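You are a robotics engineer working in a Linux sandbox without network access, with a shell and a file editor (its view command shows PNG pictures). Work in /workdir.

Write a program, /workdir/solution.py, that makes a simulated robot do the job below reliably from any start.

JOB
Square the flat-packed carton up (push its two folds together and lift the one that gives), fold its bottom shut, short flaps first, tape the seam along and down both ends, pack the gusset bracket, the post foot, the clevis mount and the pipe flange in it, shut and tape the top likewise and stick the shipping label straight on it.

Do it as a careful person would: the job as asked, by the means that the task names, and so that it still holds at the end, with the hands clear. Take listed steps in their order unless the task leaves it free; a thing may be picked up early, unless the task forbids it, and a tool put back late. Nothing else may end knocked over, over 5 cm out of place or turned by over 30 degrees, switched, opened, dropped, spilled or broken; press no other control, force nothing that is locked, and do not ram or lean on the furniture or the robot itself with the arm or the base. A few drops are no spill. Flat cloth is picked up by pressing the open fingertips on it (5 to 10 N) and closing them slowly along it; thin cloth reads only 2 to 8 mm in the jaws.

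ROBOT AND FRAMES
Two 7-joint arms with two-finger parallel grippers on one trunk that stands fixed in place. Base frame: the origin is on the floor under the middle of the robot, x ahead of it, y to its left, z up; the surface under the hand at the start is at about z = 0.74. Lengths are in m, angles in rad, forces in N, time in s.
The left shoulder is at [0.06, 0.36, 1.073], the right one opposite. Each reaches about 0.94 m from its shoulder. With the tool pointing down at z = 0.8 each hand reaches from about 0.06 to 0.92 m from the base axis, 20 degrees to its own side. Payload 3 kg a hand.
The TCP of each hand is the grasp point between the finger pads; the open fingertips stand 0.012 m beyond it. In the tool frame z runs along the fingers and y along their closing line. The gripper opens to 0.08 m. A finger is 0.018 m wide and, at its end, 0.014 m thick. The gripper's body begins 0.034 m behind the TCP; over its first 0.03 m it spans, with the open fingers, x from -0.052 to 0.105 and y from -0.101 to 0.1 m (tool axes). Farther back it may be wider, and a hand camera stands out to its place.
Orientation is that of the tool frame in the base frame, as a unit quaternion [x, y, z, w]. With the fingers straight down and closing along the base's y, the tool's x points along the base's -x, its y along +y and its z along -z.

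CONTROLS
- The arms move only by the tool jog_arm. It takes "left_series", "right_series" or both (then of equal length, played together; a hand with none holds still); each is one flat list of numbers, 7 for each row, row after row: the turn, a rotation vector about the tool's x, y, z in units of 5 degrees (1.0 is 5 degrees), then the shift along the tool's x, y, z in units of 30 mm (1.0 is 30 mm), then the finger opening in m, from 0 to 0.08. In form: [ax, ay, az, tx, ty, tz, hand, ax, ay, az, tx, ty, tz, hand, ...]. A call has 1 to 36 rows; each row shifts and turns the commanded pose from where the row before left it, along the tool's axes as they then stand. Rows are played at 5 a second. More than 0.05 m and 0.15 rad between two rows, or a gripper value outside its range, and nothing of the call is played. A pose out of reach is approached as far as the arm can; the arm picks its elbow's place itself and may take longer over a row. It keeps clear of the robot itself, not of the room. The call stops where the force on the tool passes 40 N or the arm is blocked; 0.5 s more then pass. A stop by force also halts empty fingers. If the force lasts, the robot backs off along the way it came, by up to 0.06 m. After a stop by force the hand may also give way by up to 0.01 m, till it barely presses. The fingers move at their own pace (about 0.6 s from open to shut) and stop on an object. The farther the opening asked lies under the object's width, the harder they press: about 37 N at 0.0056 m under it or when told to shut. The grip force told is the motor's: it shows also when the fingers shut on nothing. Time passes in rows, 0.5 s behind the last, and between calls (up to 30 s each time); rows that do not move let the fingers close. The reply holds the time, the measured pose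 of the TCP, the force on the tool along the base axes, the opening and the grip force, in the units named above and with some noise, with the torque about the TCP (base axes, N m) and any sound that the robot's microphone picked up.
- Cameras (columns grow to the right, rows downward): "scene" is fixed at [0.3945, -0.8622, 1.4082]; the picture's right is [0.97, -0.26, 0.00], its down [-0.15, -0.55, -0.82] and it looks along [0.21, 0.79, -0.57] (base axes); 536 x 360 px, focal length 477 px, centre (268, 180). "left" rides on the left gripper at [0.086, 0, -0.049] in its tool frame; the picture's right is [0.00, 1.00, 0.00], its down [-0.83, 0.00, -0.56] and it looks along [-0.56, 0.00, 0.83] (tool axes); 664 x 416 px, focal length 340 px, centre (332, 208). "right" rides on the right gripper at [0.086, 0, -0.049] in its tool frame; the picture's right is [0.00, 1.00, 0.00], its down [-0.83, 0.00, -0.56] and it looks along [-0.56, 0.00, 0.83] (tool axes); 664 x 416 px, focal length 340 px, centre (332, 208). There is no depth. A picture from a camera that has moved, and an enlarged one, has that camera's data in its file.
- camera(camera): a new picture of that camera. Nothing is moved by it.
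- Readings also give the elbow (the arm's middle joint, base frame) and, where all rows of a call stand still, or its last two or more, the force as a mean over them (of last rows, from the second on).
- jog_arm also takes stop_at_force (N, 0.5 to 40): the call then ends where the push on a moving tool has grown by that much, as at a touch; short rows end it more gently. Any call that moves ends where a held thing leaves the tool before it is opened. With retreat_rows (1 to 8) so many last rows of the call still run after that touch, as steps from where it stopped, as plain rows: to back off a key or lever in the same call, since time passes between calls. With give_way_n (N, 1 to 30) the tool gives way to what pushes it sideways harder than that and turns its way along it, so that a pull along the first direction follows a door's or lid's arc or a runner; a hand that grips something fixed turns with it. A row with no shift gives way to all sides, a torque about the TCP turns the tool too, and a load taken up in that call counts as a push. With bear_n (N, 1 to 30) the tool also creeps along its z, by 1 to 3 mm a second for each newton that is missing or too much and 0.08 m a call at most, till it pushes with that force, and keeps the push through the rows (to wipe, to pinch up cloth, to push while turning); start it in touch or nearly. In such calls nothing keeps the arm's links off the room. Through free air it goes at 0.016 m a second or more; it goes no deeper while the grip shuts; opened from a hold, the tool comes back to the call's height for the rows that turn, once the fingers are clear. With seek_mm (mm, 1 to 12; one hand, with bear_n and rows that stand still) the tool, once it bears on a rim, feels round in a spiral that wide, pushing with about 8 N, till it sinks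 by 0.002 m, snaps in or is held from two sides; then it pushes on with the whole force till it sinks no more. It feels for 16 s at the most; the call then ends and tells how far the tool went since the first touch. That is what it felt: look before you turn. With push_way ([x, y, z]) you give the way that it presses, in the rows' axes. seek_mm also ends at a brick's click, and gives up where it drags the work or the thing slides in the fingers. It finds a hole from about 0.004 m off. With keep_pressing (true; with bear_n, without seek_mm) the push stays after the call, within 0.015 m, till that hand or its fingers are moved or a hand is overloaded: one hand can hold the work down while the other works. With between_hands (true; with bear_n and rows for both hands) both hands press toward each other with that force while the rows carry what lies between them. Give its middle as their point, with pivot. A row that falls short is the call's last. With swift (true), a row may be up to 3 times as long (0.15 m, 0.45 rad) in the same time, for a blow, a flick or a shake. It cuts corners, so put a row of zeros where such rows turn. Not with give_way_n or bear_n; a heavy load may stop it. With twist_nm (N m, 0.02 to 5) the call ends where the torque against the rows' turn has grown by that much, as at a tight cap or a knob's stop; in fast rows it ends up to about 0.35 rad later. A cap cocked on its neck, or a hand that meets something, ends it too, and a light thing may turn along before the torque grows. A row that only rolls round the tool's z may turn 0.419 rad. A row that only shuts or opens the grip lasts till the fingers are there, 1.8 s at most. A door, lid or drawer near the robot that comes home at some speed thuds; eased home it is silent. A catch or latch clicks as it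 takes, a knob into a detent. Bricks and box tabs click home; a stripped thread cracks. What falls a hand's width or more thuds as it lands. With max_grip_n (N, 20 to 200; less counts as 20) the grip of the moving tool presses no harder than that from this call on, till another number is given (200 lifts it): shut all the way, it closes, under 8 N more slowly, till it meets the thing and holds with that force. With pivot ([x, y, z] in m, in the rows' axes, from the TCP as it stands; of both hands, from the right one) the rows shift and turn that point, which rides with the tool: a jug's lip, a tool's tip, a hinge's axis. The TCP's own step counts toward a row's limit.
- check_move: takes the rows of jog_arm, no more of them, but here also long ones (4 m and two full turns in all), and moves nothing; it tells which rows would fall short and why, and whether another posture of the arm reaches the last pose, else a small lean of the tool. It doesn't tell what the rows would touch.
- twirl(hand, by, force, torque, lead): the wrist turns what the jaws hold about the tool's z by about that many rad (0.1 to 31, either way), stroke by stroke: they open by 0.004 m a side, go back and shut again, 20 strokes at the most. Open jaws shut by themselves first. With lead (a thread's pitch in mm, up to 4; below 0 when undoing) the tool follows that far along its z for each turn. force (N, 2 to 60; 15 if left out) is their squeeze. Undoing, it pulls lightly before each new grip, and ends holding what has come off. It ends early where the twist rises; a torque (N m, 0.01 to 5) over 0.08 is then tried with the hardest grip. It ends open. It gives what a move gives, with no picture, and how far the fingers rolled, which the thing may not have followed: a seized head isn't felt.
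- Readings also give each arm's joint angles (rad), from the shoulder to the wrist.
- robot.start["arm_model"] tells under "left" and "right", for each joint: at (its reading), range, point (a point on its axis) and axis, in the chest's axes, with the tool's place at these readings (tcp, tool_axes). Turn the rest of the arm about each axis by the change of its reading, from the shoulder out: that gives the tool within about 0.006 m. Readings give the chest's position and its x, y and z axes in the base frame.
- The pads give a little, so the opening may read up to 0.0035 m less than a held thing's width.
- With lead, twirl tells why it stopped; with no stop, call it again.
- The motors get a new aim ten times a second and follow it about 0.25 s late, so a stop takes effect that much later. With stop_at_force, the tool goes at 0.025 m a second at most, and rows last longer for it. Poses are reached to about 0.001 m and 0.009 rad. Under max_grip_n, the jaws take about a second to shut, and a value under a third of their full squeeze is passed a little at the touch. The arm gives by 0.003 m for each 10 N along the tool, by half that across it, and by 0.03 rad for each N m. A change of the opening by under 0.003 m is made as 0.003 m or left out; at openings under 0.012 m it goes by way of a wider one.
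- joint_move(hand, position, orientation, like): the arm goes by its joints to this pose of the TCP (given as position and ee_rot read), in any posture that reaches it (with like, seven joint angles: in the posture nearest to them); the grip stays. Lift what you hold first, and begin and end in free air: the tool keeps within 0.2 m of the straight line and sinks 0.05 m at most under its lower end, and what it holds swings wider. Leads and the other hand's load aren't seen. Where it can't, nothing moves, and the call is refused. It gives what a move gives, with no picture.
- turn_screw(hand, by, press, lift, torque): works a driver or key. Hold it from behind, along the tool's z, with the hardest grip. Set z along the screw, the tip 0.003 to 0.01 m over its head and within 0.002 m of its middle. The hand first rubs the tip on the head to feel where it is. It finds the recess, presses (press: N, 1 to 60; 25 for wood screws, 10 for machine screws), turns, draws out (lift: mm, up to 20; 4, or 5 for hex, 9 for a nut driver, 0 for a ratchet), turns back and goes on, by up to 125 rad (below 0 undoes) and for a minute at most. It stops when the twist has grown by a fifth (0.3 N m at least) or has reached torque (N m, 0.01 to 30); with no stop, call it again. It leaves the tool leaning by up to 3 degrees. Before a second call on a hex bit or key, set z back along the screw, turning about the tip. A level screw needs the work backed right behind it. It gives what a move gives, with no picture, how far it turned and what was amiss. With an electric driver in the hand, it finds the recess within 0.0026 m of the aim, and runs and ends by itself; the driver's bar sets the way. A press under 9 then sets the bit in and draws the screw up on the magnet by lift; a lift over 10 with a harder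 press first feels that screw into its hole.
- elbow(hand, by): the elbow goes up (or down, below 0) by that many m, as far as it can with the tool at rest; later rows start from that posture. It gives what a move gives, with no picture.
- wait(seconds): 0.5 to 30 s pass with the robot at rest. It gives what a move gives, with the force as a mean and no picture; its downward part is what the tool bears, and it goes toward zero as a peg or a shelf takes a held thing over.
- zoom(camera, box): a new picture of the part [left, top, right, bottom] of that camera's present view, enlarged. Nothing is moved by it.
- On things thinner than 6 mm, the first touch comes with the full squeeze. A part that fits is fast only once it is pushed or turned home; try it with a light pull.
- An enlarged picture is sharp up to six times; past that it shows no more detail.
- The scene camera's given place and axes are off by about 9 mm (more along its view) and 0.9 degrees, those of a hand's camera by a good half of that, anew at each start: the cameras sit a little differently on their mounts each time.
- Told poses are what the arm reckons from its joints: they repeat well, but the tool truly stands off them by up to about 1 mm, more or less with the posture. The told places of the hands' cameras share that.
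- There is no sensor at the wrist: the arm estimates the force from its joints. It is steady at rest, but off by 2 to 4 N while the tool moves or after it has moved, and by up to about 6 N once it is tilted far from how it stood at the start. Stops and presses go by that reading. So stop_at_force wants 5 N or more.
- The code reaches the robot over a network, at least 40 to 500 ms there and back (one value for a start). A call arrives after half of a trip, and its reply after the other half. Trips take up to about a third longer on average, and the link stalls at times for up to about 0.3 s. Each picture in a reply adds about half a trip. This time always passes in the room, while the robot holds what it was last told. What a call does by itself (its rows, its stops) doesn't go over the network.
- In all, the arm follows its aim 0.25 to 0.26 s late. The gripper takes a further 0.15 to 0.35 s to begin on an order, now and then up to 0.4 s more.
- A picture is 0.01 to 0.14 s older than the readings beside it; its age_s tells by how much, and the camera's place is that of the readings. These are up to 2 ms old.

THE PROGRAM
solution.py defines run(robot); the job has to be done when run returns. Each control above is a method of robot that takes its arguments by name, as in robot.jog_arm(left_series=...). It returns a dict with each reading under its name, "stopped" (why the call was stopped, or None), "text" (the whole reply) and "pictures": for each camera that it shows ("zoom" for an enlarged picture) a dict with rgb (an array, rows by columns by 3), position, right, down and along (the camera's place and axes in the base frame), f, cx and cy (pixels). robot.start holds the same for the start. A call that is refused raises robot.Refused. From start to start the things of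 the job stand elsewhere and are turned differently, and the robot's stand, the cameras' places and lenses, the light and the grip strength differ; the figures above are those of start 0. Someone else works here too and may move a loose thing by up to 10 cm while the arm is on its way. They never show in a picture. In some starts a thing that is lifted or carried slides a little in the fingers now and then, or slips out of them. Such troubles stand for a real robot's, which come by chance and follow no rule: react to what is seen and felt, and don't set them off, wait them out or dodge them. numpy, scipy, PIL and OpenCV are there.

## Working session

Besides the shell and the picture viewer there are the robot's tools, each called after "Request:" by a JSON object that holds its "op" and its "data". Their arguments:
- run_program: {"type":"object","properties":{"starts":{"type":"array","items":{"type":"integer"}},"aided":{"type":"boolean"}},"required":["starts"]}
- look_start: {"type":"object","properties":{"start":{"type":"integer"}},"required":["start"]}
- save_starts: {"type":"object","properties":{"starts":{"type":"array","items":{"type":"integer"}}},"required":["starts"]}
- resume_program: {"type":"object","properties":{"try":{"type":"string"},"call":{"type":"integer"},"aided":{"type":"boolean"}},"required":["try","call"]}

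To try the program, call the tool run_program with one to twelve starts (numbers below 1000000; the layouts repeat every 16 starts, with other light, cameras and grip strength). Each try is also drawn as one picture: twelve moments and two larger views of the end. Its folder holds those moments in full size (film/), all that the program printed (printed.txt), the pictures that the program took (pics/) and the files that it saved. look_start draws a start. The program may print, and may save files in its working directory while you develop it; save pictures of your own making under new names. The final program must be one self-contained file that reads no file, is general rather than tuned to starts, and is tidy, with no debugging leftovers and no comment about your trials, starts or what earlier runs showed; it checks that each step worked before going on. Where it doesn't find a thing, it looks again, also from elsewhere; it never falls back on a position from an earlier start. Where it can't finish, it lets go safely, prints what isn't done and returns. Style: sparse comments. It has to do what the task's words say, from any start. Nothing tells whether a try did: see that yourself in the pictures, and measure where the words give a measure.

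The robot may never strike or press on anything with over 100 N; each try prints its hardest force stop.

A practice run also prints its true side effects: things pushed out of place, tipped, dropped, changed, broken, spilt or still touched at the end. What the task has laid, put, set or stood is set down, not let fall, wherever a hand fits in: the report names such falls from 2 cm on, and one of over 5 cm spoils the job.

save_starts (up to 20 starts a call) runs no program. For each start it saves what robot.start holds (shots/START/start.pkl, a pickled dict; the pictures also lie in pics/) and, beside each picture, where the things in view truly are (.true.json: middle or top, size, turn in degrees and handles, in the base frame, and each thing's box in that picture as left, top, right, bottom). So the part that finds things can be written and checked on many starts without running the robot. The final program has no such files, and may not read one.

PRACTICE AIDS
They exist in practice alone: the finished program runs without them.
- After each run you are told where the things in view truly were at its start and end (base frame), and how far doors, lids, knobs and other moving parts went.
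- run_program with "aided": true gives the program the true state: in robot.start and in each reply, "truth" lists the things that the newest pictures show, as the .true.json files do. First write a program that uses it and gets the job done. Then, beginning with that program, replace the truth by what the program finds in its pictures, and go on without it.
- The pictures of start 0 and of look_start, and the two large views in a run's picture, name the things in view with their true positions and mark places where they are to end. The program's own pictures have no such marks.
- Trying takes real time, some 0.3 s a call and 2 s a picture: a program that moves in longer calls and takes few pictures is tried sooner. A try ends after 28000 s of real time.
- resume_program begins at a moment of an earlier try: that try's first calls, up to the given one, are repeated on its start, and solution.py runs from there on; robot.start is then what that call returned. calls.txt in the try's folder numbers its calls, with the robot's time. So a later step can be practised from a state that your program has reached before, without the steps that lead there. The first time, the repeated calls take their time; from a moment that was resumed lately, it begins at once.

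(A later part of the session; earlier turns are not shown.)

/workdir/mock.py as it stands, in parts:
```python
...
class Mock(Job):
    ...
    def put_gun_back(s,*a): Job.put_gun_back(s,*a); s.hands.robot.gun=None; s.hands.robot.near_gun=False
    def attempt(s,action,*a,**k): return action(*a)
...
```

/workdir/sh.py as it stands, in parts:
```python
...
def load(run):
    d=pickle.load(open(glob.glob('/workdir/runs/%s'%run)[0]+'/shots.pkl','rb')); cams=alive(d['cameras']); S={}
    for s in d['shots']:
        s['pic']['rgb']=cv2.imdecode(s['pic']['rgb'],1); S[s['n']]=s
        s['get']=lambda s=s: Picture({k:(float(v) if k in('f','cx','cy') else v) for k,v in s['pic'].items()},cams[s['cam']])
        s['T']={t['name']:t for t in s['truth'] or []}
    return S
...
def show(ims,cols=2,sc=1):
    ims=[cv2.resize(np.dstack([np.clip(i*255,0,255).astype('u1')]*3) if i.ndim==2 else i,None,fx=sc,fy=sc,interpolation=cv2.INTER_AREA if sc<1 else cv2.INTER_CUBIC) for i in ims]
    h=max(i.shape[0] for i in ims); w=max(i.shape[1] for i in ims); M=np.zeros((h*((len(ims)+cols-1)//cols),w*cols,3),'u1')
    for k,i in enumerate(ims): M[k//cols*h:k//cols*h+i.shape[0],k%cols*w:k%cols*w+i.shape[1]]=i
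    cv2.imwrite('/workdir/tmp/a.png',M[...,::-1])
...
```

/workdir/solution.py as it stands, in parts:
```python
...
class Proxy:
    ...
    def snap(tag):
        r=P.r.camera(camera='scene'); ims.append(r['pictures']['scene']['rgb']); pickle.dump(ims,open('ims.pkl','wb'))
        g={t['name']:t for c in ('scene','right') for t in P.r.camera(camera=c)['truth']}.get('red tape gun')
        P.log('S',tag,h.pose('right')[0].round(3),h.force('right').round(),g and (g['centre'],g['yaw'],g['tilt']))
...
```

```bash
cd /workdir; cat src/10_base.py src/30_robot.py; cat dev.py build.py lg.sh
```

```text
"""Squares up a flat-packed carton, tapes its bottom, packs four parts, tapes its top and labels it."""
import contextlib
import itertools
import re

import cv2
import numpy as np
from scipy.spatial.transform import Rotation

X, Y, Z = np.eye(3)
HANDS = ('left', 'right')
SIDE = {'left': 1, 'right': -1}
TABLE = .74


class Trouble(Exception):
    """A step did not come out as it should."""


# ---------------------------------------------------------------- geometry (angles in degrees)

def vec(*values):
    return np.array(values, float)


def unit(v):
    return np.asarray(v, float) / np.linalg.norm(v)


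def sin(angle):
    return np.sin(np.radians(angle))


def cos(angle):
    return np.cos(np.radians(angle))


def heading(v):
    return np.degrees(np.arctan2(v[1], v[0]))


def wrap(angle, period=360):
    return (angle + period / 2) % period - period / 2


def rot(axis, angle):
    k = np.cross(np.eye(3), axis)
    return np.eye(3) + sin(angle) * k + (1 - cos(angle)) * k @ k


def frame(z, y):
    z = unit(z)
    y = unit(y - z * np.dot(y, z))
    return np.column_stack([np.cross(y, z), y, z])


def down(yaw=0):
    """Fingers straight down; at yaw 0 they close along y and the camera is on the robot's side."""
    return rot(Z, yaw) @ np.diag([-1., 1, -1])


def at_height(p, z):
    return vec(p[0], p[1], z)


def apart(first, second):
    return np.hypot(*np.subtract(first[:2], second[:2]))


def block(xs, ys, zs):
    return np.array(list(itertools.product(xs, ys, zs)), float)


def cylinder(x, y, radius, zs):
    return np.array([(x + radius * cos(a), y + radius * sin(a), z) for a in range(0, 360, 15) for z in zs])


def placed(solids, x, y, yaw):
    turn = rot(Z, yaw).T
    return [solid @ turn + (x, y, TABLE) for solid in solids]


# ---------------------------------------------------------------- arms and hands

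SAFE = 1.07
JOINT_ROOM = vec(.1, .1, .1, .15, .1, .3, .5)
CAMERA_PLACE = vec(.086, 0, -.049)
CAMERA_AXES = np.column_stack([Y, unit((-.8275, 0, -.5614)), unit((-.5614, 0, .8275))])


class Arm:
    def __init__(self, model, chest, swing):
        self.home, self.limits, self.swing = vec(*model['at']), np.array(model['range']), swing
        self.points, self.axes = np.add(model['point'], chest), np.array([unit(axis) for axis in model['axis']])
        self.tcp, self.tool = np.add(model['tcp'], chest), Rotation.from_matrix(np.transpose(model['tool_axes'])).as_matrix()

    def forward(self, angles):
        turn, shift, points, axes = np.eye(3), np.zeros(3), [], []
        steps = Rotation.from_rotvec(self.axes * (angles - self.home)[:, None]).as_matrix()
        for point, axis, step in zip(self.points, self.axes, steps):
            points.append(turn @ point + shift)
            axes.append(turn @ axis)
            turn, shift = turn @ step, shift + turn @ (point - step @ point)
        return turn @ self.tcp + shift, turn @ self.tool, np.array(points), np.array(axes)

    def approach(self, point, tool, angles, swing):
        """Joint angles for the pose, with the elbow leaning right by swing, and the miss that is left."""
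        for _ in range(60):
            tcp, now, points, axes = self.forward(angles)
            line = unit(points[5] - points[0])
            side = unit(np.cross(line, Z))
            normal = side * cos(swing) - np.cross(side, line) * sin(swing)
            elbow = np.r_[np.cross(axes[:3], points[3] - points[:3]) @ normal, 0, 0, 0, 0]
            slopes = np.vstack([np.cross(axes, tcp - points).T, .3 * axes.T, .3 * elbow])
            miss = np.r_[point - tcp, .3 * Rotation.from_matrix(tool @ now.T).as_rotvec(),
                         .3 * (points[0] - points[3]) @ normal]
            if abs(miss).max() < 3e-4:
                break
            step = np.linalg.solve(slopes.T @ slopes + 3e-4 * np.eye(7), slopes.T @ miss)
            angles = np.clip(angles + step * min(1, .25 / (abs(step).max() + 1e-9)), *self.limits.T)
        return angles, np.linalg.norm(miss[:6])

    def posture(self, point, tool, swing=None):
        swing = self.swing if swing is None else swing
        tries = [self.approach(point, tool, vec(0, .5, 0, 2, 0, 1.2, wrist), swing) for wrist in (0, -2.4, 1.4)]
        return min(tries, key=lambda t: max(t[1], .002) + 1e-4 * (abs(t[0][6] + .785) + abs(t[0][4])))

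    def reaches(self, point, tool, wrist=None):
        """Whether the pose is reached with ease and, if wrist is given, with the last joint wound about that far."""
        angles, miss = self.posture(point, tool)
        return (miss < .001 and angles[3] > .6 and (abs(angles[:, None] - self.limits).min(axis=1) > JOINT_ROOM).all()
                and (wrist is None or abs(np.degrees(angles[6]) - wrist) < 100))

    def within_reach(self, point, tool):
        """The point, or one nearer to the middle of the arm's range where it would fall short of it."""
        inward = at_height(self.points[0] - point, 0)
        for _ in range(8):
            if self.posture(point, tool)[1] < .001:
                break
            point = point + .02 * unit(inward) * np.sign(np.linalg.norm(inward) - .5)
        return point


def between(first, second, share):
    """The pose a share of the way from the first to the second, with the second's opening."""
    turn = Rotation.from_matrix(first[1].T @ second[1]).as_rotvec()
    return first[0] + (second[0] - first[0]) * share, first[1] @ Rotation.from_rotvec(turn * share).as_matrix(), second[2]


def by_tip(point, axes, tip, opening=None):
    return point - axes @ tip, axes, opening


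def shifted(pose, shift, opening=None):
    return pose[0] + shift, pose[1], opening


class Hands:
    """Moves the hands through poses (point, axes, opening); what is None or left out stays as it is."""

    def __init__(self, robot):
        self.robot, self.reply = robot, robot.start
        self.arms = {hand: Arm(robot.start['arm_model'][hand], robot.start['chest position'], swing)
                     for hand, swing in zip(HANDS, (0, 25))}
        self.cameras = {hand: Camera() for hand in HANDS}
        self.aim = {hand: (*self.pose(hand), .08) for hand in HANDS}
        self.divide, self.safe = -.15, SAFE
        self.rips = 0

    def pose(self, hand):
        return vec(*self.reply[hand + '_position']), Rotation.from_quat(self.reply[hand + '_ee_rot']).as_matrix()

    def force(self, hand):
        return vec(*self.reply[hand + '_force'])

    def opening(self, hand):
        return self.reply[hand + '_opening']

    def holds(self, hand, width):
        return max(width - .005, width * .4) < self.opening(hand) < width + .004

    def go(self, step=.045, turn=8, tip=np.zeros(3), feel=None, bear=None, hitches=0, **ways):
        """The tool point `tip` goes by rows of at most step and turn. Gives True where it ended at a felt touch."""
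        ways = {hand: way if isinstance(way, list) else [way] for hand, way in ways.items()}
        last = {hand: by_tip(*self.aim[hand][:2], -tip, self.aim[hand][2]) for hand in ways}
        rows = {hand: [] for hand in ways}
        for k in range(max(map(len, ways.values()))):
            goal, count = {}, 1
            for hand, way in ways.items():
                given = (*way[min(k, len(way) - 1)], None, None)
                goal[hand] = tuple(old if new is None else new for old, new in zip(last[hand], given))
                distance = np.linalg.norm(goal[hand][0] - last[hand][0])
                angle = Rotation.from_matrix(last[hand][1].T @ goal[hand][1]).magnitude()
                needed = max(distance / step, np.degrees(angle) / turn, (distance + angle * np.linalg.norm(tip)) / .048)
                count = max(count, int(np.ceil(needed - 1e-6)))
            for hand in ways:
                steps = [between(last[hand], goal[hand], (n + 1) / count) for n in range(count)]
                rows[hand] += [by_tip(point, axes, tip, opening) for point, axes, opening in steps]
            last = goal
        options = {name: value for name, value in (('stop_at_force', feel), ('bear_n', bear)) if value}
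        return self.play(rows, options, hitches)

    def play(self, rows, options, hitches):
        """Where an arm falls a little short of a row, the rest is played from where it got."""
        part = {hand: way[:36] for hand, way in rows.items()}
        series = {hand + '_series': self.series(hand, way) for hand, way in part.items()}
        self.reply = self.robot.jog_arm(**series, **options)
        text, stopped, played = self.reply['text'], self.reply['stopped'], min(map(len, part.values()))
        self.rips += ''.join(re.findall(r'heard:.*', text)).count('rip')
        hitch = re.search(r'(?:stopped in row|out of reach.*?row) (\d+).*', text)
        played = min(played, int(hitch[1])) if hitch else played
        for hand, way in part.items():
            unsure = hitch or stopped or 'bear_n' in options
            self.aim[hand] = (*self.pose(hand), way[played - 1][2]) if unsure else way[-1]
        if 'as much as was asked' in text:
            return True
        if 'left the tool' in text:
            raise Trouble('what was held has left the fingers')
        if hitch or stopped:
            behind = max(np.linalg.norm(self.aim[hand][0] - way[played - 1][0]) for hand, way in part.items())
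            if not hitch or not re.search('blocked|out of reach', hitch[0]) or behind > .035 or hitches > 5:
                raise Trouble(hitch[0] if hitch else stopped)
        rest = {hand: way[played:] for hand, way in rows.items() if way[played:]}
        return bool(rest) and self.go(step=.049, turn=8.4, feel=options.get('stop_at_force'), bear=options.get('bear_n'),
                                      hitches=hitches + bool(hitch), **rest)

    def series(self, hand, way):
        numbers = []
        for (point, axes, _), (goal, turned, opening) in zip([self.aim[hand]] + way, way):
            turn = np.degrees(Rotation.from_matrix(axes.T @ turned).as_rotvec())
            numbers += [*turn / 5, *axes.T @ (goal - point) / .03, min(opening, .08)]
        return [float(number) for number in numbers]

    def both(self, *way, **options):
        """Moves the two hands through a way of {hand: pose}."""
        return self.go(**{hand: [poses[hand] for poses in way] for hand in HANDS}, **options)

    def limit_grip(self, hand, force):
        series = self.series(hand, [self.aim[hand]])
        self.reply = self.robot.jog_arm(**{hand + '_series': series}, max_grip_n=force)

    def grip(self, **openings):
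        self.go(**{hand: [(None, None, opening)] * 3 for hand, opening in openings.items()})

    def by_joints(self, hand, point, axes, angles):
        """Gives False, and moves nothing, where no way is found."""
        try:
            self.reply = self.robot.joint_move(hand=hand, position=point.tolist(), like=angles.tolist(),
                                               orientation=Rotation.from_matrix(axes).as_quat().tolist())
        except self.robot.Refused:
            return False
        self.aim[hand] = (*(self.pose(hand) if self.reply['stopped'] else (point, axes)), self.aim[hand][2])
        if self.reply['stopped']:
            raise Trouble(self.reply['stopped'])
        return True

    def swing(self, hand, point, axes, elbow=None):
        """A move by the joints through free air, if need be by way of postures in between."""
        arm, start = self.arms[hand], vec(*self.reply[hand + '_joint angles'])
        angles, miss = arm.posture(point, axes, elbow)
        for share in (.25, .5, .75, None):
            if self.by_joints(hand, point, axes, angles):
                return
            if share is None or miss > .003:
                raise Trouble(f'the {hand} arm finds no way')
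            midway = start + (angles - start) * share
            tcp, tool = arm.forward(midway)[:2]
            self.by_joints(hand, at_height(tcp, max(tcp[2], self.safe + .03)), tool, midway)

    def raise_elbow(self, hand):
        """Brings an elbow that has sunk outward back up, which keeps the wrist from stretching."""
        arm = self.arms[hand]
        rise = arm.forward(arm.posture(*self.pose(hand))[0])[2][3, 2] - self.reply[hand + '_elbow'][2]
        if rise > .015:
            with contextlib.suppress(self.robot.Refused):
                self.reply = self.robot.elbow(hand=hand, by=float(rise))

    def beside(self, hand, point, room=.22):
        side = SIDE[hand]
        return vec(point[0], self.divide + side * max(side * (point[1] - self.divide), room), max(point[2], self.safe))

    def withdraw(self, *hands, room=.22):
        """Straight up, then out to each hand's own side."""
        points = {hand: self.aim[hand][0] for hand in hands or HANDS}
        ways = {hand: [(at_height(point, max(point[2], self.safe - .02)),), (self.beside(hand, point, room),)]
                for hand, point in points.items() if np.linalg.norm(self.beside(hand, point, room) - point) > .005}
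        try:
            if ways:
                self.go(**ways)
        except Trouble:
            for hand in ways:
                self.swing(hand, self.beside(hand, self.aim[hand][0], room), self.aim[hand][1])

    def above(self, **poses):
        self.withdraw(*poses)
        for hand in set(HANDS) - set(poses):
            self.withdraw(hand, room=.38)
        for hand, pose in poses.items():
            self.swing(hand, self.arms[hand].within_reach(self.beside(hand, pose[0]), pose[1]), pose[1])
        self.go(**{hand: (at_height(pose[0], max(pose[0][2], self.safe - .02)), *pose[1:]) for hand, pose in poses.items()})

    def picture(self, hand):
        return Picture(self.robot.camera(camera=hand)['pictures'][hand], self.cameras[hand])

    def view(self, hand, eye, target, yaw):
        """A picture of the target from the eye, or from as near to it as the arm gets with ease."""
        shoulder = at_height(self.arms[hand].points[0], eye[2])
        for _ in range(12):
            axes = frame(target - eye, rot(Z, yaw) @ Y)
            axes = np.column_stack([axes[:, 1], -axes[:, 0], axes[:, 2]]) @ CAMERA_AXES.T
            point = eye - axes @ CAMERA_PLACE
            if self.arms[hand].reaches(point, axes):
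                break
            eye = eye + .025 * unit(shoulder - eye)
        self.swing(hand, point, axes)
        self.go(**{hand: [(None, None, .08)] * 2})
        return self.picture(hand)


# ================= development harness (not part of the final program)
import pickle,zlib,base64,traceback,time as _time
np.set_printoptions(suppress=True,linewidth=200)
class Proxy:
    def __init__(s,r): s.r=r; s.start=r.start; s.Refused=r.Refused; s.n=0; s.t=r.start['time']; s.truth={}; s.f=open('log.txt','w'); s.states={}; s.shots=[]; s.pic=0
    def log(s,*a): print('%d t%.0f'%(s.n,s.t),*a,file=s.f,flush=True)
    def __getattr__(s,k):
        def call(**kw):
            s.n+=1; r=getattr(s.r,k)(**kw); s.t=r.get('time',s.t)
            if r.get('truth') and k in('camera','zoom'):
                for t in r['truth']: s.truth[t['name'].replace('flat-packed carton','C').strip()]=dict(t,n=s.n)
            if k in('camera','zoom'):
                p=r['pictures'][kw['camera'] if k=='camera' else 'zoom']; f=sys._getframe(); w=[]
                while f: w+=[f.f_code.co_name] if f.f_code.co_name in vars(Job) else []; f=f.f_back
                s.shots.append(dict(n=s.n,cam=kw['camera'],where=w,pic={a:(np.array(v) if a!='rgb' else cv2.imencode('.png',v)[1]) for a,v in p.items()},truth=r.get('truth'),aim=dict(s.job.hands.aim),box=s.job.box and (s.job.box.turns,*s.job.box.values())))
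            for l in r['text'].split('\n'):
                if not l.startswith(('left_','right_','time','chest')) and 'joints allow' not in l and not('as much as was asked' in l and sys._getframe(3).f_code.co_name in('set_down','stand_up','put_gun_back')) and 'stops so far' not in l and k not in('camera','zoom') and l.strip(): s.log('  >',re.sub(r'the force on the tool |; the commanded pose.*|\(the readings.*?\)|, approached as far as the arm can| by as much as was asked|\(1 is at the shoulder\)','',l)[:150])
            if k=='jog_arm' and SPY:
                T={t['name']:t for c in SPY for t in s.r.camera(camera=c)['truth']}; b=s.job.box; M=rot(Z,b.yaw).T; p=vec(*r['right_position']); R=Rotation.from_quat(r['right_ee_rot']).as_matrix(); g=T.get('red tape gun'); c=T.get('flat-packed carton')
                s.log('SPY','L' if 'left_series' in kw else 'R',(M@(p+R@vec(-.175,-.033,0)-b.at(0,0))*1000).round(),g and (R.T@(vec(*g['centre'])-p)*1000).round(),c and (c['centre'],c['yaw']),(M@r['right_force']).round(),(R.T@r['right_moment']).round(2))
            if k=='jog_arm':
                F=[np.linalg.norm(r[h+'_force']) for h in HANDS]; f=sys._getframe()
                while f.f_back and f.f_code.co_name not in vars(Job): f=f.f_back
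                for h in HANDS:
                    q=vec(*r[h+'_joint angles'])
                    if h+'_series' in kw and abs(q[:,None]-s.job.hands.arms[h].limits).min()<.06: s.log('  Q',f.f_code.co_name,h,q.round(2))
                if f.f_code.co_name=='run_tape' and 'right_series' in kw and TAPE_LOG:
                    g=sys._getframe()
                    while g.f_back is not f: g=g.f_back
                    b=s.job.box; M=rot(Z,b.yaw).T; p=vec(*r['right_position'])+Rotation.from_quat(r['right_ee_rot']).as_matrix()@f.f_locals['roller']
                    if g.f_code.co_name!='roll' or TAPE_LOG>1: s.log('  T',g.f_code.co_name,(M@(p-b.at(0,0))*1000).round().astype(int),'shift',(M@f.f_locals['shift']*1000).round().astype(int),'F',(M@r['right_force']).round().astype(int),(M@r['left_force']).round().astype(int),'open %.1f'%(r['right_opening']*1000))
                if 'left_series' in kw and r['left_elbow'][1]>.40: s.log('  E',f.f_code.co_name,np.round(r['left_elbow'],2),np.round(r['left_joint angles'],1))
                if max(F)>FORCE_LOG: s.log('  F',f.f_code.co_name,f.f_lineno,*[np.round(r[h+'_force']).astype(int) for h in HANDS])
            return r
        return call
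import sys
SPY=[]; FORCE_LOG=17; TAPE_LOG=1
def carton_truth(t):
    if 'C' not in t: return ''
    s='C%s y%.0f t%s '%(np.round(t['C']['centre'],3),t['C']['yaw'],t['C']['tilt'])
    for n in sorted(t):
        if 'now' in t[n] and t[n]['n']>=t['C']['n']-3 and abs(t[n]['now'])>1.5: s+=''.join(w[0] if w!='bottom' else 'B' for w in n.split()[1:3])+':%.0f '%t[n]['now']
    return s
def rel(P,h,name):
    t=P.truth.get(name); p,R=P.job.hands.pose(h)
    return t and ((R.T@(vec(*t['centre'])-p)*1000).round(),t['yaw'],t.get('tilt'),P.n-t['n'])
def watch(name):
    f=getattr(Job,name)
    def g(job,*a,**k):
        P=job.hands.robot
        if not name.startswith(('look','follow','metal','draw')):
            P.log(name,*[x if not isinstance(x,tuple) else np.round(x,3) for x in a if isinstance(x,(str,int,tuple)) and name not in('put_gun_back','run_tape')][:2]); h=job.hands; r=h.robot; h.robot=None; reply=h.reply; h.reply={k:v for k,v in reply.items() if k not in('pictures','arm_model','truth')}
            P.states[P.n]=name,zlib.compress(pickle.dumps(plain(job))); h.robot=r; h.reply=reply
        try:
            v=f(job,*a,**k)
            if name=='metal_inside': P.log(' inside',round(float(v),3))
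            if name=='raise_gun':
                d=rel(P,'right','red tape gun'); P.log(' droop',round(v,1),d and (d[0],round(heading((-d[0][0],d[0][2])),1),d[-1]),'grip',job.hands.reply['right_finger_force'])
            return v
        except Trouble as t: P.log('!!',name,t); raise
        finally:
            if name in('look_at_box','follow_box') and job.box: P.log(name,job.box.turns,job.box.values()[:2].round(4),job.box.values()[2:].round().astype(int),LAST,'|',carton_truth(P.truth))
            if name=='look_at_lying': P.log(name,job.lying.round(3),LAST,'|',carton_truth(P.truth))
            if name in('survey','look_for_parts'): P.log(name,job.edge,{n[:4]:(p[:2].round(3).tolist(),n in P.truth and ((p[:2]-P.truth[n]['centre'][:2])*1000).round().tolist()) for n,p in job.parts.items()})
            if name=='take_part': P.log(' took',a[0],'opening',job.hands.opening('left'),LAST,rel(P,'left',a[0]))
    g.__name__=name; setattr(Job,name,g)
def plain(o):
    if type(o).__name__ in('Job','Hands','Arm','Camera','Box','Kind'): return ('OBJ',type(o).__name__,plain(vars(o)))
    return {k:plain(v) for k,v in o.items()} if isinstance(o,dict) else o
def alive(o):
    if isinstance(o,tuple) and len(o)==3 and isinstance(o[0],str) and o[0]=='OBJ':
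        x=object.__new__(globals()[o[1]]); x.__dict__=alive(o[2]); o[1]=='Camera' and setattr(x,'mount',np.r_[x.mount,0,0][:8]); return x
    return {k:alive(v) for k,v in o.items()} if isinstance(o,dict) else o
LAST=[0]; _fit=fit
def fit(*a,**k):
    r=_fit(*a,**k); LAST[0]=round(float(r[1]),2); return r
for _n in 'survey look_for_parts look_at_box look_at_lying follow_box take_part park tug draw shift_box slide_flat unfold stand_up shear spread fold_short_flaps shut_and_tape take_gun raise_gun run_tape put_gun_back quarter_turn pack_part metal_inside take_label lay_label'.split()+WATCH:
    if hasattr(Job,_n): watch(_n)
def run(robot):
    P=Proxy(robot)
    if RESUME:
        n,blob=min(RESUME,key=lambda r:abs(r[0]-robot.start['time']))[1:]; job=alive(pickle.loads(zlib.decompress(base64.b64decode(blob)))); job.hands.robot=P; P.n=n
    else: job=Job(P)
    P.job=job
    try:
        try: main(job,P); P.log('DONE')
        except (Trouble,robot.Refused) as t: print('Stopped',t); P.log('STOPPED',t)
        job.hands.withdraw()
    except Exception: print(traceback.format_exc()[-700:]); P.log(traceback.format_exc()[-900:])
    finally: pickle.dump(P.states,open('states.pkl','wb')); pickle.dump(dict(shots=P.shots,cameras=plain(job.hands.cameras)),open('shots.pkl','wb'))
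#!/usr/bin/env python3
"""build.py final | build.py [-r try:call,...] [-w names] ['code using job,P']"""
import sys,glob,pickle,base64,re
src=''.join(open(f).read() for f in sorted(glob.glob('/workdir/src/*.py'))); a=sys.argv[1:]
if a!=['final']:
    R=[]; W=[]
    while a and a[0] in('-r','-w'):
        if a[0]=='-w': W=a[1].split(',')
        else:
            for x in a[1].split(','):
                t,n=x.split(':'); d=glob.glob('/workdir/runs/%s*'%t)[0]; name,b=pickle.load(open(d+'/states.pkl','rb'))[int(n)]
                tm=float(re.search(r'^%s t(\d+) '%n,open(d+'/log.txt').read(),re.M)[1]); R.append((tm,int(n),base64.b64encode(b).decode())); print(d,name,tm)
        a=a[2:]
    code=a[0] if a else 'for name,step in job.steps(): step()'
    src+='\nRESUME=%r\nWATCH=%r\n'%(R,W)+open('/workdir/dev.py').read()+'def main(job,P):\n'+''.join('    '+l+'\n' for l in code.split('\n'))
compile(src,'solution.py','exec'); open('/workdir/solution.py','w').write(src); print(len(src))
#!/bin/bash
# lg.sh run [regex] : troubles and ends of a batch
for d in /workdir/runs/$1*; do echo "== ${d##*/}"; grep -E "${2:-leant|!!|STOPPED|DONE|Error|limit|reach|blocked|thud|  Q |  E |droop|  F |left the|slid }" $d/log.txt | cut -c1-${W:-170} | head -${N:-14}; grep -vE "^Stopped" $d/printed.txt | cut -c1-120 | head -5; done
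```

```bash
cd /workdir; python3 - <<'E'
s=open('tmp/t.txt').read()
s=s.replace("finally: job.put_gun_back()\n","finally: job.attempt(job.put_gun_back)\n")
s=s.replace("for share in (.55,.8,1):","snap('after put back')\nfor share in (.55,1):")
open('tmp/t.txt','w').write(s)
E
./build.py -r 079_start49:217 -w restore_gun,turn_gun_over,draw_gun,look_for_gun "$(cat tmp/t.txt)"; tail -25 runs/084*/log.txt | cut -c1-200; ls runs | tail -5
```

```text
/workdir/runs/079_start49 raise_gun 402.0
111273
217 t402 raise_gun
221 t410  droop -11.6 (array([-34.,  17.,  -3.]), np.float64(-5.0), 0) grip 38.9
221 t410 run_tape
224 t415   > heard: rip
224 t415   T climb [122  -1 -43] shift [0 0 0] F [ 5  6 -3] [-1  2 12] open 21.8
225 t419   > heard: rip
225 t419   T climb [117   1  18] shift [-1  0  0] F [ 2  5 -4] [-1  2 11] open 21.8
227 t423   T press_on_top [97  1 15] shift [-1  0  0] F [1 5 0] [ 0  2 11] open 21.8
228 t424   > heard: rip
228 t424   T press_on_top [97  1 15] shift [-1  0 -2] F [1 5 4] [ 0  2 11] open 21.8
229 t427   > heard: rip, rip
232 t439   > heard: rip, rip, rip, rip
234 t445   > heard: rip
234 t445   T press_on_wall [-118    0   -8] shift [-1  0  0] F [-5  5 -4] [ 1  2 11] open 21.8
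235 t446   T press_on_wall [-117    1   -9] shift [1 0 0] F [-5  5 -4] [ 3  1 10] open 21.8
236 t448   > heard: rip, rip
237 t451   > heard: snap
239 t455 put_gun_back
245 t466   > stopped in row 13 (right hand): the held thing left the tool
245 t466 !! put_gun_back what was held has left the fingers
245 t466 STOPPED what was held has left the fingers
080_start49
081_start43
082_start49
083_start49
084_start49
```

Request:
{"op": "resume_program", "data": {"try": "079_start49", "call": 217, "aided": true}}

```text
start 49: the program ran to its end; ended at 555 s after 86 calls; force stops 0; side effects: none; picture: runs/085_start49/film.png
truly, at the start (base frame, m): flat-packed carton middle [0.672, -0.034, 0.742], turned -107.0 degrees; gusset bracket middle [0.438, 0.126, 0.759], turned -109.0 degrees; flat-packed carton inside top [0.63, -0.021, 0.818], turned -107.0 degrees; post foot middle [0.491, 0.256, 0.759], turned -90.0 degrees; clevis mount middle [0.549, 0.155, 0.759], turned -163.0 degrees; pipe flange middle [0.582, 0.275, 0.758], turned -107.0 degrees; shipping label middle [0.684, 0.221, 0.815], turned -109.0 degrees; flat-packed carton back bottom flap middle [0.544, -0.152, 0.751], turned to 0.0 degrees (shut 90.0, open 0.0); flat-packed carton back wall middle [0.629, -0.178, 0.751], turned to 178.0 degrees (shut 90.0, open 0.0); flat-packed carton front bottom flap middle [0.587, -0.008, 0.742], turned to 0.0 degrees (shut 90.0, open 0.0); flat-packed carton left bottom flap middle [0.6, 0.019, 0.748], turned to 0.0 degrees (shut 90.0, open 0.0); flat-packed carton left wall middle [0.681, -0.005, 0.748], turned to 2.0 degrees (shut 90.0, open 0.0); flat-packed carton back top flap middle [0.714, -0.203, 0.751], turned to 0.0 degrees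 (shut 90.0, open 0.0); small crate middle [0.66, 0.43, 0.777], turned 1.0 degrees; label feeder middle [0.708, 0.213, 0.777], turned -109.0 degrees; flat-packed carton front top flap middle [0.757, -0.06, 0.742], turned to 0.0 degrees (shut 90.0, open 0.0)
truly, at the end (base frame, m): flat-packed carton middle [0.567, -0.184, 0.866], turned -28.0 degrees; gusset bracket middle [0.438, 0.126, 0.759], turned -109.0 degrees; flat-packed carton inside top [0.603, -0.116, 0.911], turned -28.0 degrees; post foot middle [0.491, 0.256, 0.759], turned -90.0 degrees; clevis mount middle [0.549, 0.155, 0.759], turned -163.0 degrees; pipe flange middle [0.582, 0.275, 0.758], turned -107.0 degrees; shipping label middle [0.684, 0.221, 0.815], turned -109.0 degrees; flat-packed carton left bottom flap middle [0.544, -0.087, 0.913], turned to 90.0 degrees (shut 90.0, open 0.0); flat-packed carton back bottom flap middle [0.627, -0.085, 0.917], turned to 90.3 degrees (shut 90.0, open 0.0); flat-packed carton left wall middle [0.512, -0.067, 0.866], turned to 87.4 degrees (shut 90.0, open 0.0); flat-packed carton back wall middle [0.645, -0.051, 0.866], turned to 92.6 degrees (shut 90.0, open 0.0); flat-packed carton front bottom flap middle [0.585, -0.15, 0.917], turned to 90.3 degrees (shut 90.0, open 0.0); flat-packed carton right bottom flap middle [0.667, -0.148, 0.913], turned to 90.0 degrees (shut 90.0, open 0.0); small crate middle [0.68, -0.715, 0.777], turned -2.0 degrees; red tape gun middle [0.613, -0.309, 0.789], turned 39.0 degrees; flat-packed carton left top flap middle [0.511, -0.067, 0.782], turned to -1.1 degrees (shut 90.0, open 0.0)
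truly, parts that move: flat-packed carton back bottom flap turns from 90 (shut) to 0 (open) degrees: 0 at the start, 0 to 90.3 on the way, 90.3 at the end; flat-packed carton back wall turns from 90 (shut) to 0 (open) degrees: 178 at the start, 92.6 to 178 on the way, 92.6 at the end; flat-packed carton front bottom flap turns from 90 (shut) to 0 (open) degrees: 0 at the start, 0 to 90.3 on the way, 90.3 at the end; flat-packed carton left bottom flap turns from 90 (shut) to 0 (open) degrees: 0 at the start, 0 to 90 on the way, 90 at the end; flat-packed carton left wall turns from 90 (shut) to 0 (open) degrees: 2 at the start, 2 to 87.4 on the way, 87.4 at the end; flat-packed carton back top flap turns from 90 (shut) to 0 (open) degrees: 0 at the start, -0.3 to 1.3 on the way, 1.3 at the end; flat-packed carton front top flap turns from 90 (shut) to 0 (open) degrees: 0 at the start, 0 to 0.8 on the way, 0.5 at the end; flat-packed carton right bottom flap turns from 90 (shut) to 0 (open) degrees: 89.7 at the start, 89.7 to 90 on the way, 90 at the end
Stopped the tape gun is not to be seen
```

```bash
cd /workdir; tail -n +12 runs/085*/log.txt | cut -c1-200; cat sh.py
```

```text
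234 t445   > heard: rip
234 t445   T press_on_wall [-118   -1   -7] shift [-1  0  0] F [-4  5 -4] [ 1  2 10] open 21.8
235 t448   > heard: rip, rip
236 t450   > heard: snap
238 t454 put_gun_back
247 t472   > stopped in row 7 (right hand): changed
257 t485 look_at_box 0 [ 0.6088 -0.1614] [-28  89  90  90  85  85] [0.71] | C[ 0.571 -0.228  0.866] y-27 t90 bB:90 bw:93 fB:90 lB:90 lw:87 rB:90 rw:87 
257 t485 None
257 t485 S after put back [ 0.66  -0.465  1.151] [-0. -0. -1.] ([0.638, -0.463, 0.769], 10.0, 0)
257 t485 restore_gun
260 t490 take_gun
269 t508 S drop 0.55 [ 0.634 -0.332  0.939] [ 1.  4. -1.] ([0.613, -0.309, 0.789], 39.0, 90)
269 t508 restore_gun
297 t555 !! look_for_gun the tape gun is not to be seen
297 t555 !! restore_gun the tape gun is not to be seen
297 t555 STOPPED the tape gun is not to be seen
"""load shots of a dev run"""
import sys,glob,pickle,os
sys.path.insert(0,'/workdir')
for f in sorted(glob.glob('/workdir/src/*.py')): exec(open(f).read())
np.set_printoptions(suppress=True,linewidth=200)
def alive(o):
    if isinstance(o,tuple) and len(o)==3 and isinstance(o[0],str) and o[0]=='OBJ':
        x=object.__new__(globals()[o[1]]); x.__dict__=alive(o[2]); o[1]=='Camera' and setattr(x,'mount',np.r_[x.mount,0,0][:8]); return x
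    return {k:alive(v) for k,v in o.items()} if isinstance(o,dict) else o
def load(run):
    d=pickle.load(open(glob.glob('/workdir/runs/%s'%run)[0]+'/shots.pkl','rb')); cams=alive(d['cameras']); S={}
    for s in d['shots']:
        s['pic']['rgb']=cv2.imdecode(s['pic']['rgb'],1); S[s['n']]=s
        s['get']=lambda s=s: Picture({k:(float(v) if k in('f','cx','cy') else v) for k,v in s['pic'].items()},cams[s['cam']])
        s['T']={t['name']:t for t in s['truth'] or []}
    return S
def state(run,n):
    import zlib
    return alive(pickle.loads(zlib.decompress(pickle.load(open(glob.glob('/workdir/runs/%s'%run)[0]+'/states.pkl','rb'))[n][1])))
def draw(p,solids,col=(255,0,255),im=None):
    im=p.rgb.copy() if im is None else im; a,b,s,n=outline(p,solids,3); V=np.vstack(solids)
    for u,v in p.project(V[a]+(V[b]-V[a])*s): cv2.circle(im,(int(round(u)),int(round(v))),0,col,-1)
    return im
def show(ims,cols=2,sc=1):
    ims=[cv2.resize(np.dstack([np.clip(i*255,0,255).astype('u1')]*3) if i.ndim==2 else i,None,fx=sc,fy=sc,interpolation=cv2.INTER_AREA if sc<1 else cv2.INTER_CUBIC) for i in ims]
    h=max(i.shape[0] for i in ims); w=max(i.shape[1] for i in ims); M=np.zeros((h*((len(ims)+cols-1)//cols),w*cols,3),'u1')
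    for k,i in enumerate(ims): M[k//cols*h:k//cols*h+i.shape[0],k%cols*w:k%cols*w+i.shape[1]]=i
    cv2.imwrite('/workdir/tmp/a.png',M[...,::-1])
def true_box(s,turns):
    T=s['T']; C='flat-packed carton'
    if C not in T or C+' back wall' not in T: return None
    c=np.mean([T[C]['centre'],T[C+' back wall']['centre']],0); d=np.subtract(T[C+' back wall']['centre'],T[C]['centre'])
    return c,d
```

View /workdir/runs/085_start49/film.png

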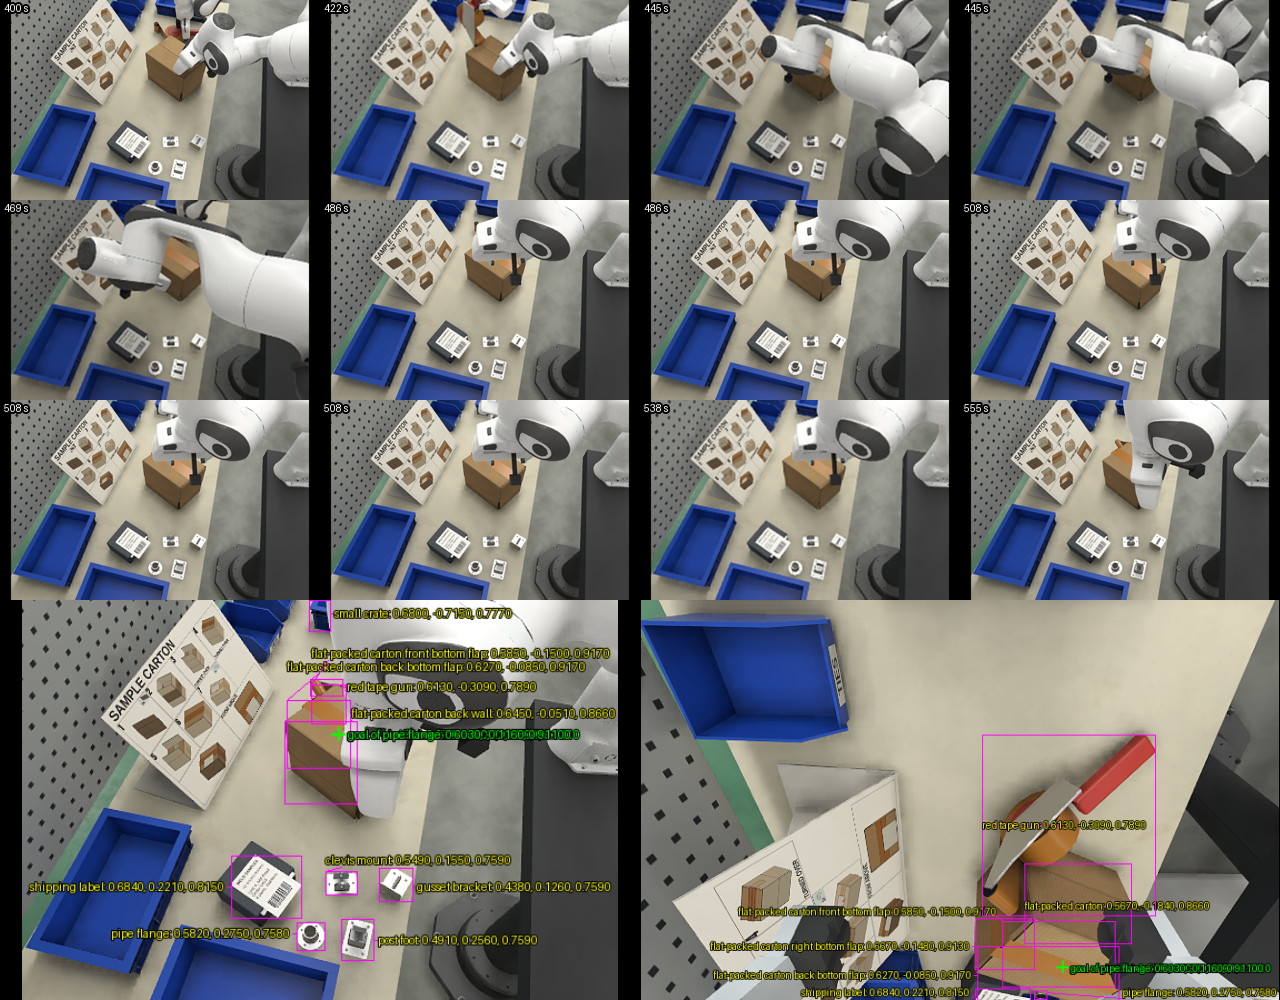

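```bash
cd /workdir; cat src/25_things.py; python3 - <<'E'
exec(open('sh.py').read())
S=load('085*'); ks=[n for n in S if n>269]; print([(n,S[n]['cam']) for n in ks])
show([S[n]['pic']['rgb'] for n in ks[:6]],2,.9)
E
```

```text
# ---------------------------------------------------------------- the things and how they are found

LONG, SHORT, BOARD, HALF_WALL, FLAP = .21, .15, .0036, .0505, .075
NEAR, FAR, FRONT, BACK = 180, 0, -90, 90
SIDES = (NEAR, FAR, FRONT, BACK)
STRAIGHT, SHUT = (0, 0, 0, 0), (90, 90, 90, 90)
CRATE_TOP = TABLE + .075


def carton_solids(corner, upper, lower):
    """Walls and flaps round the tube's middle; a flap's angle is 0 in line with its wall and 90 when shut."""
    slant, solids = vec(cos(corner), sin(corner), 0), []
    walls = ((-LONG / 2 * X, -slant, SHORT), (LONG / 2 * X, slant, SHORT),
             (-SHORT / 2 * slant, X, LONG), (SHORT / 2 * slant, -X, LONG))
    for (middle, along, length), top, bottom in zip(walls, upper, lower):
        axes = np.array([along, np.cross(along, Z), Z])
        hinge = HALF_WALL - (BOARD if length == SHORT else 0)
        solids.append(block((-length / 2, length / 2), (0, BOARD), (-hinge, hinge)) @ axes + middle)
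        flap = block((BOARD - length / 2, length / 2 - BOARD), (-BOARD / 2, BOARD / 2), (0, FLAP))
        for end, angle in ((1, top), (-1, bottom)):
            solids.append((flap @ rot(X, -angle) + (0, BOARD / 2, hinge)) * (1, 1, end) @ axes + middle)
    return solids


def along_fold(lying):
    return vec(cos(lying[2]), sin(lying[2]), 0)


def flat_middle(lying):
    return at_height(lying, TABLE) + along_fold(lying) * (LONG + SHORT) / 2


def lying_carton(x, y, yaw, corner=2.):
    """(x, y) is the left fold; yaw points from it to the right fold."""
    along = vec(cos(yaw), sin(yaw), 0)
    middle = vec(x, y, TABLE + BOARD + SHORT / 2 * sin(corner)) + along * (LONG + SHORT * cos(corner)) / 2
    return [solid @ np.array([along, Z, np.cross(along, Z)]) + middle
            for solid in carton_solids(corner, STRAIGHT, STRAIGHT)]


def plate(length, width, height):
    x, y = length / 2, width / 2
    return np.vstack([block((-x, x), (.002 - y, y - .002), (0, height)), block((.002 - x, x - .002), (-y, y), (0, height))])


def lug(y):
    rim = [(.015 * cos(a), .023 + .015 * sin(a)) for a in range(0, 181, 30)] + [(.015, 0), (-.015, 0)]
    return np.array([(x, y + side, z) for x, z in rim for side in (-.002, .002)])


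class Kind:
    """A sort of part: its solids, the turn after which it looks the same, its grip and its place in the carton.

    The hand's yaw is the part's plus `across`; `tilt` raises the hand's camera over the carton's rim."""

    def __init__(self, solids, period, grip, width, across, slot, tilt):
        self.solids, self.period, self.grip, self.width = solids, period, vec(*grip), width
        self.across, self.slot, self.tilt = across, slot, tilt
        self.radius = np.linalg.norm(np.vstack(solids)[:, :2], axis=1).max()

    def grip_pose(self, place, turn, tilt, rise, play):
        return placed([self.grip], *place)[0] + rise * Z, down(place[2] + turn) @ rot(Y, tilt), self.width + play

    def tumbled(self):
        """The sorts that the part makes when it rests on a side or on its head, gripped by its plate's edges."""
        corners = np.vstack(self.solids) - .009 * Z
        for axis, across in ((Y, 0), (X, 90))[:2 if self.period else 1]:
            heights = [-np.min(corners @ rot(axis, angle)[2]) for angle in range(360)]
            for angle in range(30, 330 if self.period == 360 else 181):
                if heights[angle] == min(heights[angle - 10:angle + 10]):
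                    solids = [solid @ rot(axis, angle).T for solid in self.solids]
                    low, high = np.vstack(solids).min(axis=0), np.vstack(solids).max(axis=0)
                    solids = [solid - at_height((low + high) / 2, low[2]) for solid in solids]
                    base = solids[0]
                    grip = .6 * base.mean(axis=0) + .4 * base[base[:, 2] > base[:, 2].max() - .005].mean(axis=0)
                    yield Kind(solids, 180, grip, np.ptp(base @ axis), across, (self.slot[0], .8 * self.slot[1]), self.tilt)


PARTS = {
    'gusset bracket': Kind([plate(.06, .048, .003), block((-.03, -.027), (-.024, .024), (0, .038)),
                            np.vstack([block((-.027, .02), (-.0015, .0015), [0]), (-.027, 0, .034)])],
                           360, (-.0285, 0, .038), .048, 0, (.042, -.008), 10),
    'post foot': Kind([plate(.07, .05, .004), block((-.014, .014), (-.014, .014), (0, .038))],
                      180, (0, 0, .038), .028, 90, (-.042, .04), 15),
    'clevis mount': Kind([plate(.064, .044, .004), lug(-.012), lug(.012)],
                         180, (0, 0, .035), .028, 0, (.042, .035), 15),
    'pipe flange': Kind([cylinder(0, 0, .027, (0, .004)), cylinder(0, 0, .0133, (0, .036))],
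                        0, (0, 0, .036), .027, 0, (-.042, -.018), 0),
}
GUN_HANDLE = np.vstack([block((-.149, -.025), (-.0277, -.0063), (.016, .042)),
                        block((-.149, -.025), (-.0237, -.0103), (.012, .046)),
                        block((-.1515, -.0225), (-.0237, -.0103), (.016, .042))])
GUN_HUB = cylinder(.0366, .0103, .0367, (.052, .053))
GUN_RED = [GUN_HANDLE, GUN_HUB]
GUN_STUB = [np.minimum(GUN_HANDLE, (-.04, 1, 1)) * (1, -1, 1)]
GUN_GRIP, GUN_ROLL, GUN_ROLLER = vec(-.034, -.017, .033), vec(.0366, .0103, .058), vec(.141, -.05, .029)
GUN_NOSE, GUN_TILT, HANDLE = (GUN_ROLLER - GUN_GRIP) * (-1, 1, -1), 11, .022
LABEL = [block((-.057, .057), (-.038, .038), (.0748, .075))]
FEEDER = [block((-.033, .085), (-.06, .06), (0, .075))] + LABEL


def refit(solids, place, pictures, colour, reaches=(10, 6, 4, 3, 3), turns=True):
    return fit(lambda *pose: placed(solids, *pose), place, (.02, .02, 20 * turns), pictures, colour, reaches)


def best_of(results, least):
    """The best fit's values, or None where none is good enough."""
    values, found = max(results, key=lambda result: result[1], default=(None, 0))
    return values if found >= least else None


def find_flat_carton(pictures, least=.7):
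    sheet = [block((0, LONG + SHORT), (-.125, .125), [0])]
    places = search(pictures, Picture.card, sheet, TABLE + .008, range(-177, 0, 3), 1)
    return best_of([fit(lying_carton, place, (.02, .02, 5), pictures, Picture.card) for place in places], least)


def find_gun(pictures):
    places = search(pictures, Picture.scarlet, GUN_RED, TABLE + .048, range(-180, 180, 4), 2)
    place = best_of([refit(GUN_RED, place, pictures, Picture.scarlet) for place in places], .6)
    return place if place is not None and refit([GUN_HUB], place, pictures, Picture.scarlet, (3, 3), False)[1] > .5 else None


def find_overturned_gun(pictures):
    """On its wrong side the gun's steel plate leaves a stub of the handle and a crescent of the hub in view."""
    middle = GUN_STUB[0].mean(axis=0)
    crescent = np.array([(.0366 + .025 * cos(angle), -.0103 - .025 * sin(angle), .053) for angle in range(55, 126, 10)])
    results = []
    for x, y, yaw in search(pictures, Picture.scarlet, [GUN_STUB[0] - middle], TABLE + .04, range(-90, 90, 4), 2):
        for turned in (yaw, wrap(yaw + 180)):
            guess = vec(x, y, turned) - at_height(rot(Z, turned) @ middle, 0)
            place, found = refit(GUN_STUB, guess, pictures, Picture.scarlet)
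            hub = placed([crescent], *place)[0]
            if max(np.median(picture.sample(picture.scarlet(), picture.project(hub))) for picture in pictures) > .3:
                results.append((place, found))
    return best_of(results, .5)


def gun_droop(picture):
    """How far the held gun has turned nose down in the fingers, from where its handle's edges converge."""
    rows = np.arange(150, 330, 3)
    patches = cv2.connectedComponents((picture.scarlet() > .2).astype('u1'))[1][rows]
    handle = patches == np.bincount(patches[:, 270:400].ravel(), minlength=2)[1:].argmax() + 1
    widths = handle.shape[1] - handle.argmax(axis=1) - handle[:, ::-1].argmax(axis=1)
    slope, offset = np.polyfit(rows, widths, 1)
    if slope > -.05 or np.std(widths - slope * rows - offset) > 6:
        return None
    ray = (0, (-offset / slope - picture.centre[1]) / picture.focal, 1)
    ray = CAMERA_AXES @ Rotation.from_rotvec(picture.camera.mount[3:6]).apply(ray)
    return heading((-ray[0], ray[2]))


def gun_has_slid(picture):
    """Whether the held gun's handle no longer runs out of the picture."""
    return picture.scarlet()[5:60, 310:355].mean() < .2


def find_label(pictures):
    places = search(pictures, Picture.paper, LABEL, TABLE + .075, range(-90, 90, 5), 4)
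    return best_of([refit(LABEL, place, pictures, Picture.paper) for place in places], .55)


def find_parts(pictures, kinds, on_table):
    """As which of its kinds each named part stands, and where; every metal patch on the table is tried as each."""
    tried = []
    for x, y, _ in search(pictures, Picture.metal, [cylinder(0, 0, .031, [0])], TABLE + .006, [0], 12):
        for name, kind in kinds if on_table(x, y) else ():
            upright = kind is PARTS[name]
            yaws, reaches = (kind.period or 1, (12, 7, 4)) if upright else (360, (18, 12, 7, 4))
            rough = [refit(kind.solids, (x, y, yaw), pictures, Picture.metal, reaches, kind.period > 0)
                     for yaw in range(0, yaws, 30)]
            place, share = refit(kind.solids, best_of(rough, 0), pictures, Picture.metal, (4, 3, 3), kind.period > 0)
            if share > .42:
                tried.append((share + .08 * upright, name, kind, place))
    found = {}
    for _, name, kind, place in sorted(tried, key=lambda trial: -trial[0]):
        if name not in found and all(apart(place, other) > .035 for _, other in found.values()):
            found[name] = kind, place
    return found


def find_edge(pictures):
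    """The x of the table's front edge."""
    bare = from_above(pictures, Picture.bare, TABLE).min(axis=0).filled(0)[:, abs(MAP[0, :, 1] + .15) < .5]
    share = bare.mean(axis=1)
    return MAP[4 + np.argmax(share[5:] - share[:-5]) - 1, 0, 0]


def find_crates(pictures):
    """The cells of the map that are blue both at the crates' foot and at their rim."""
    foot, rim = (from_above(pictures, Picture.blue, z).min(axis=0).filled(1) > .4 for z in (TABLE, CRATE_TOP))
    return cv2.dilate(cv2.erode((foot & rim).astype('u1'), np.ones((3, 3))), np.ones((7, 7))) > 0
[(273, 'right'), (277, 'right'), (280, 'right'), (283, 'right'), (286, 'right'), (290, 'left'), (294, 'right'), (297, 'left')]
```

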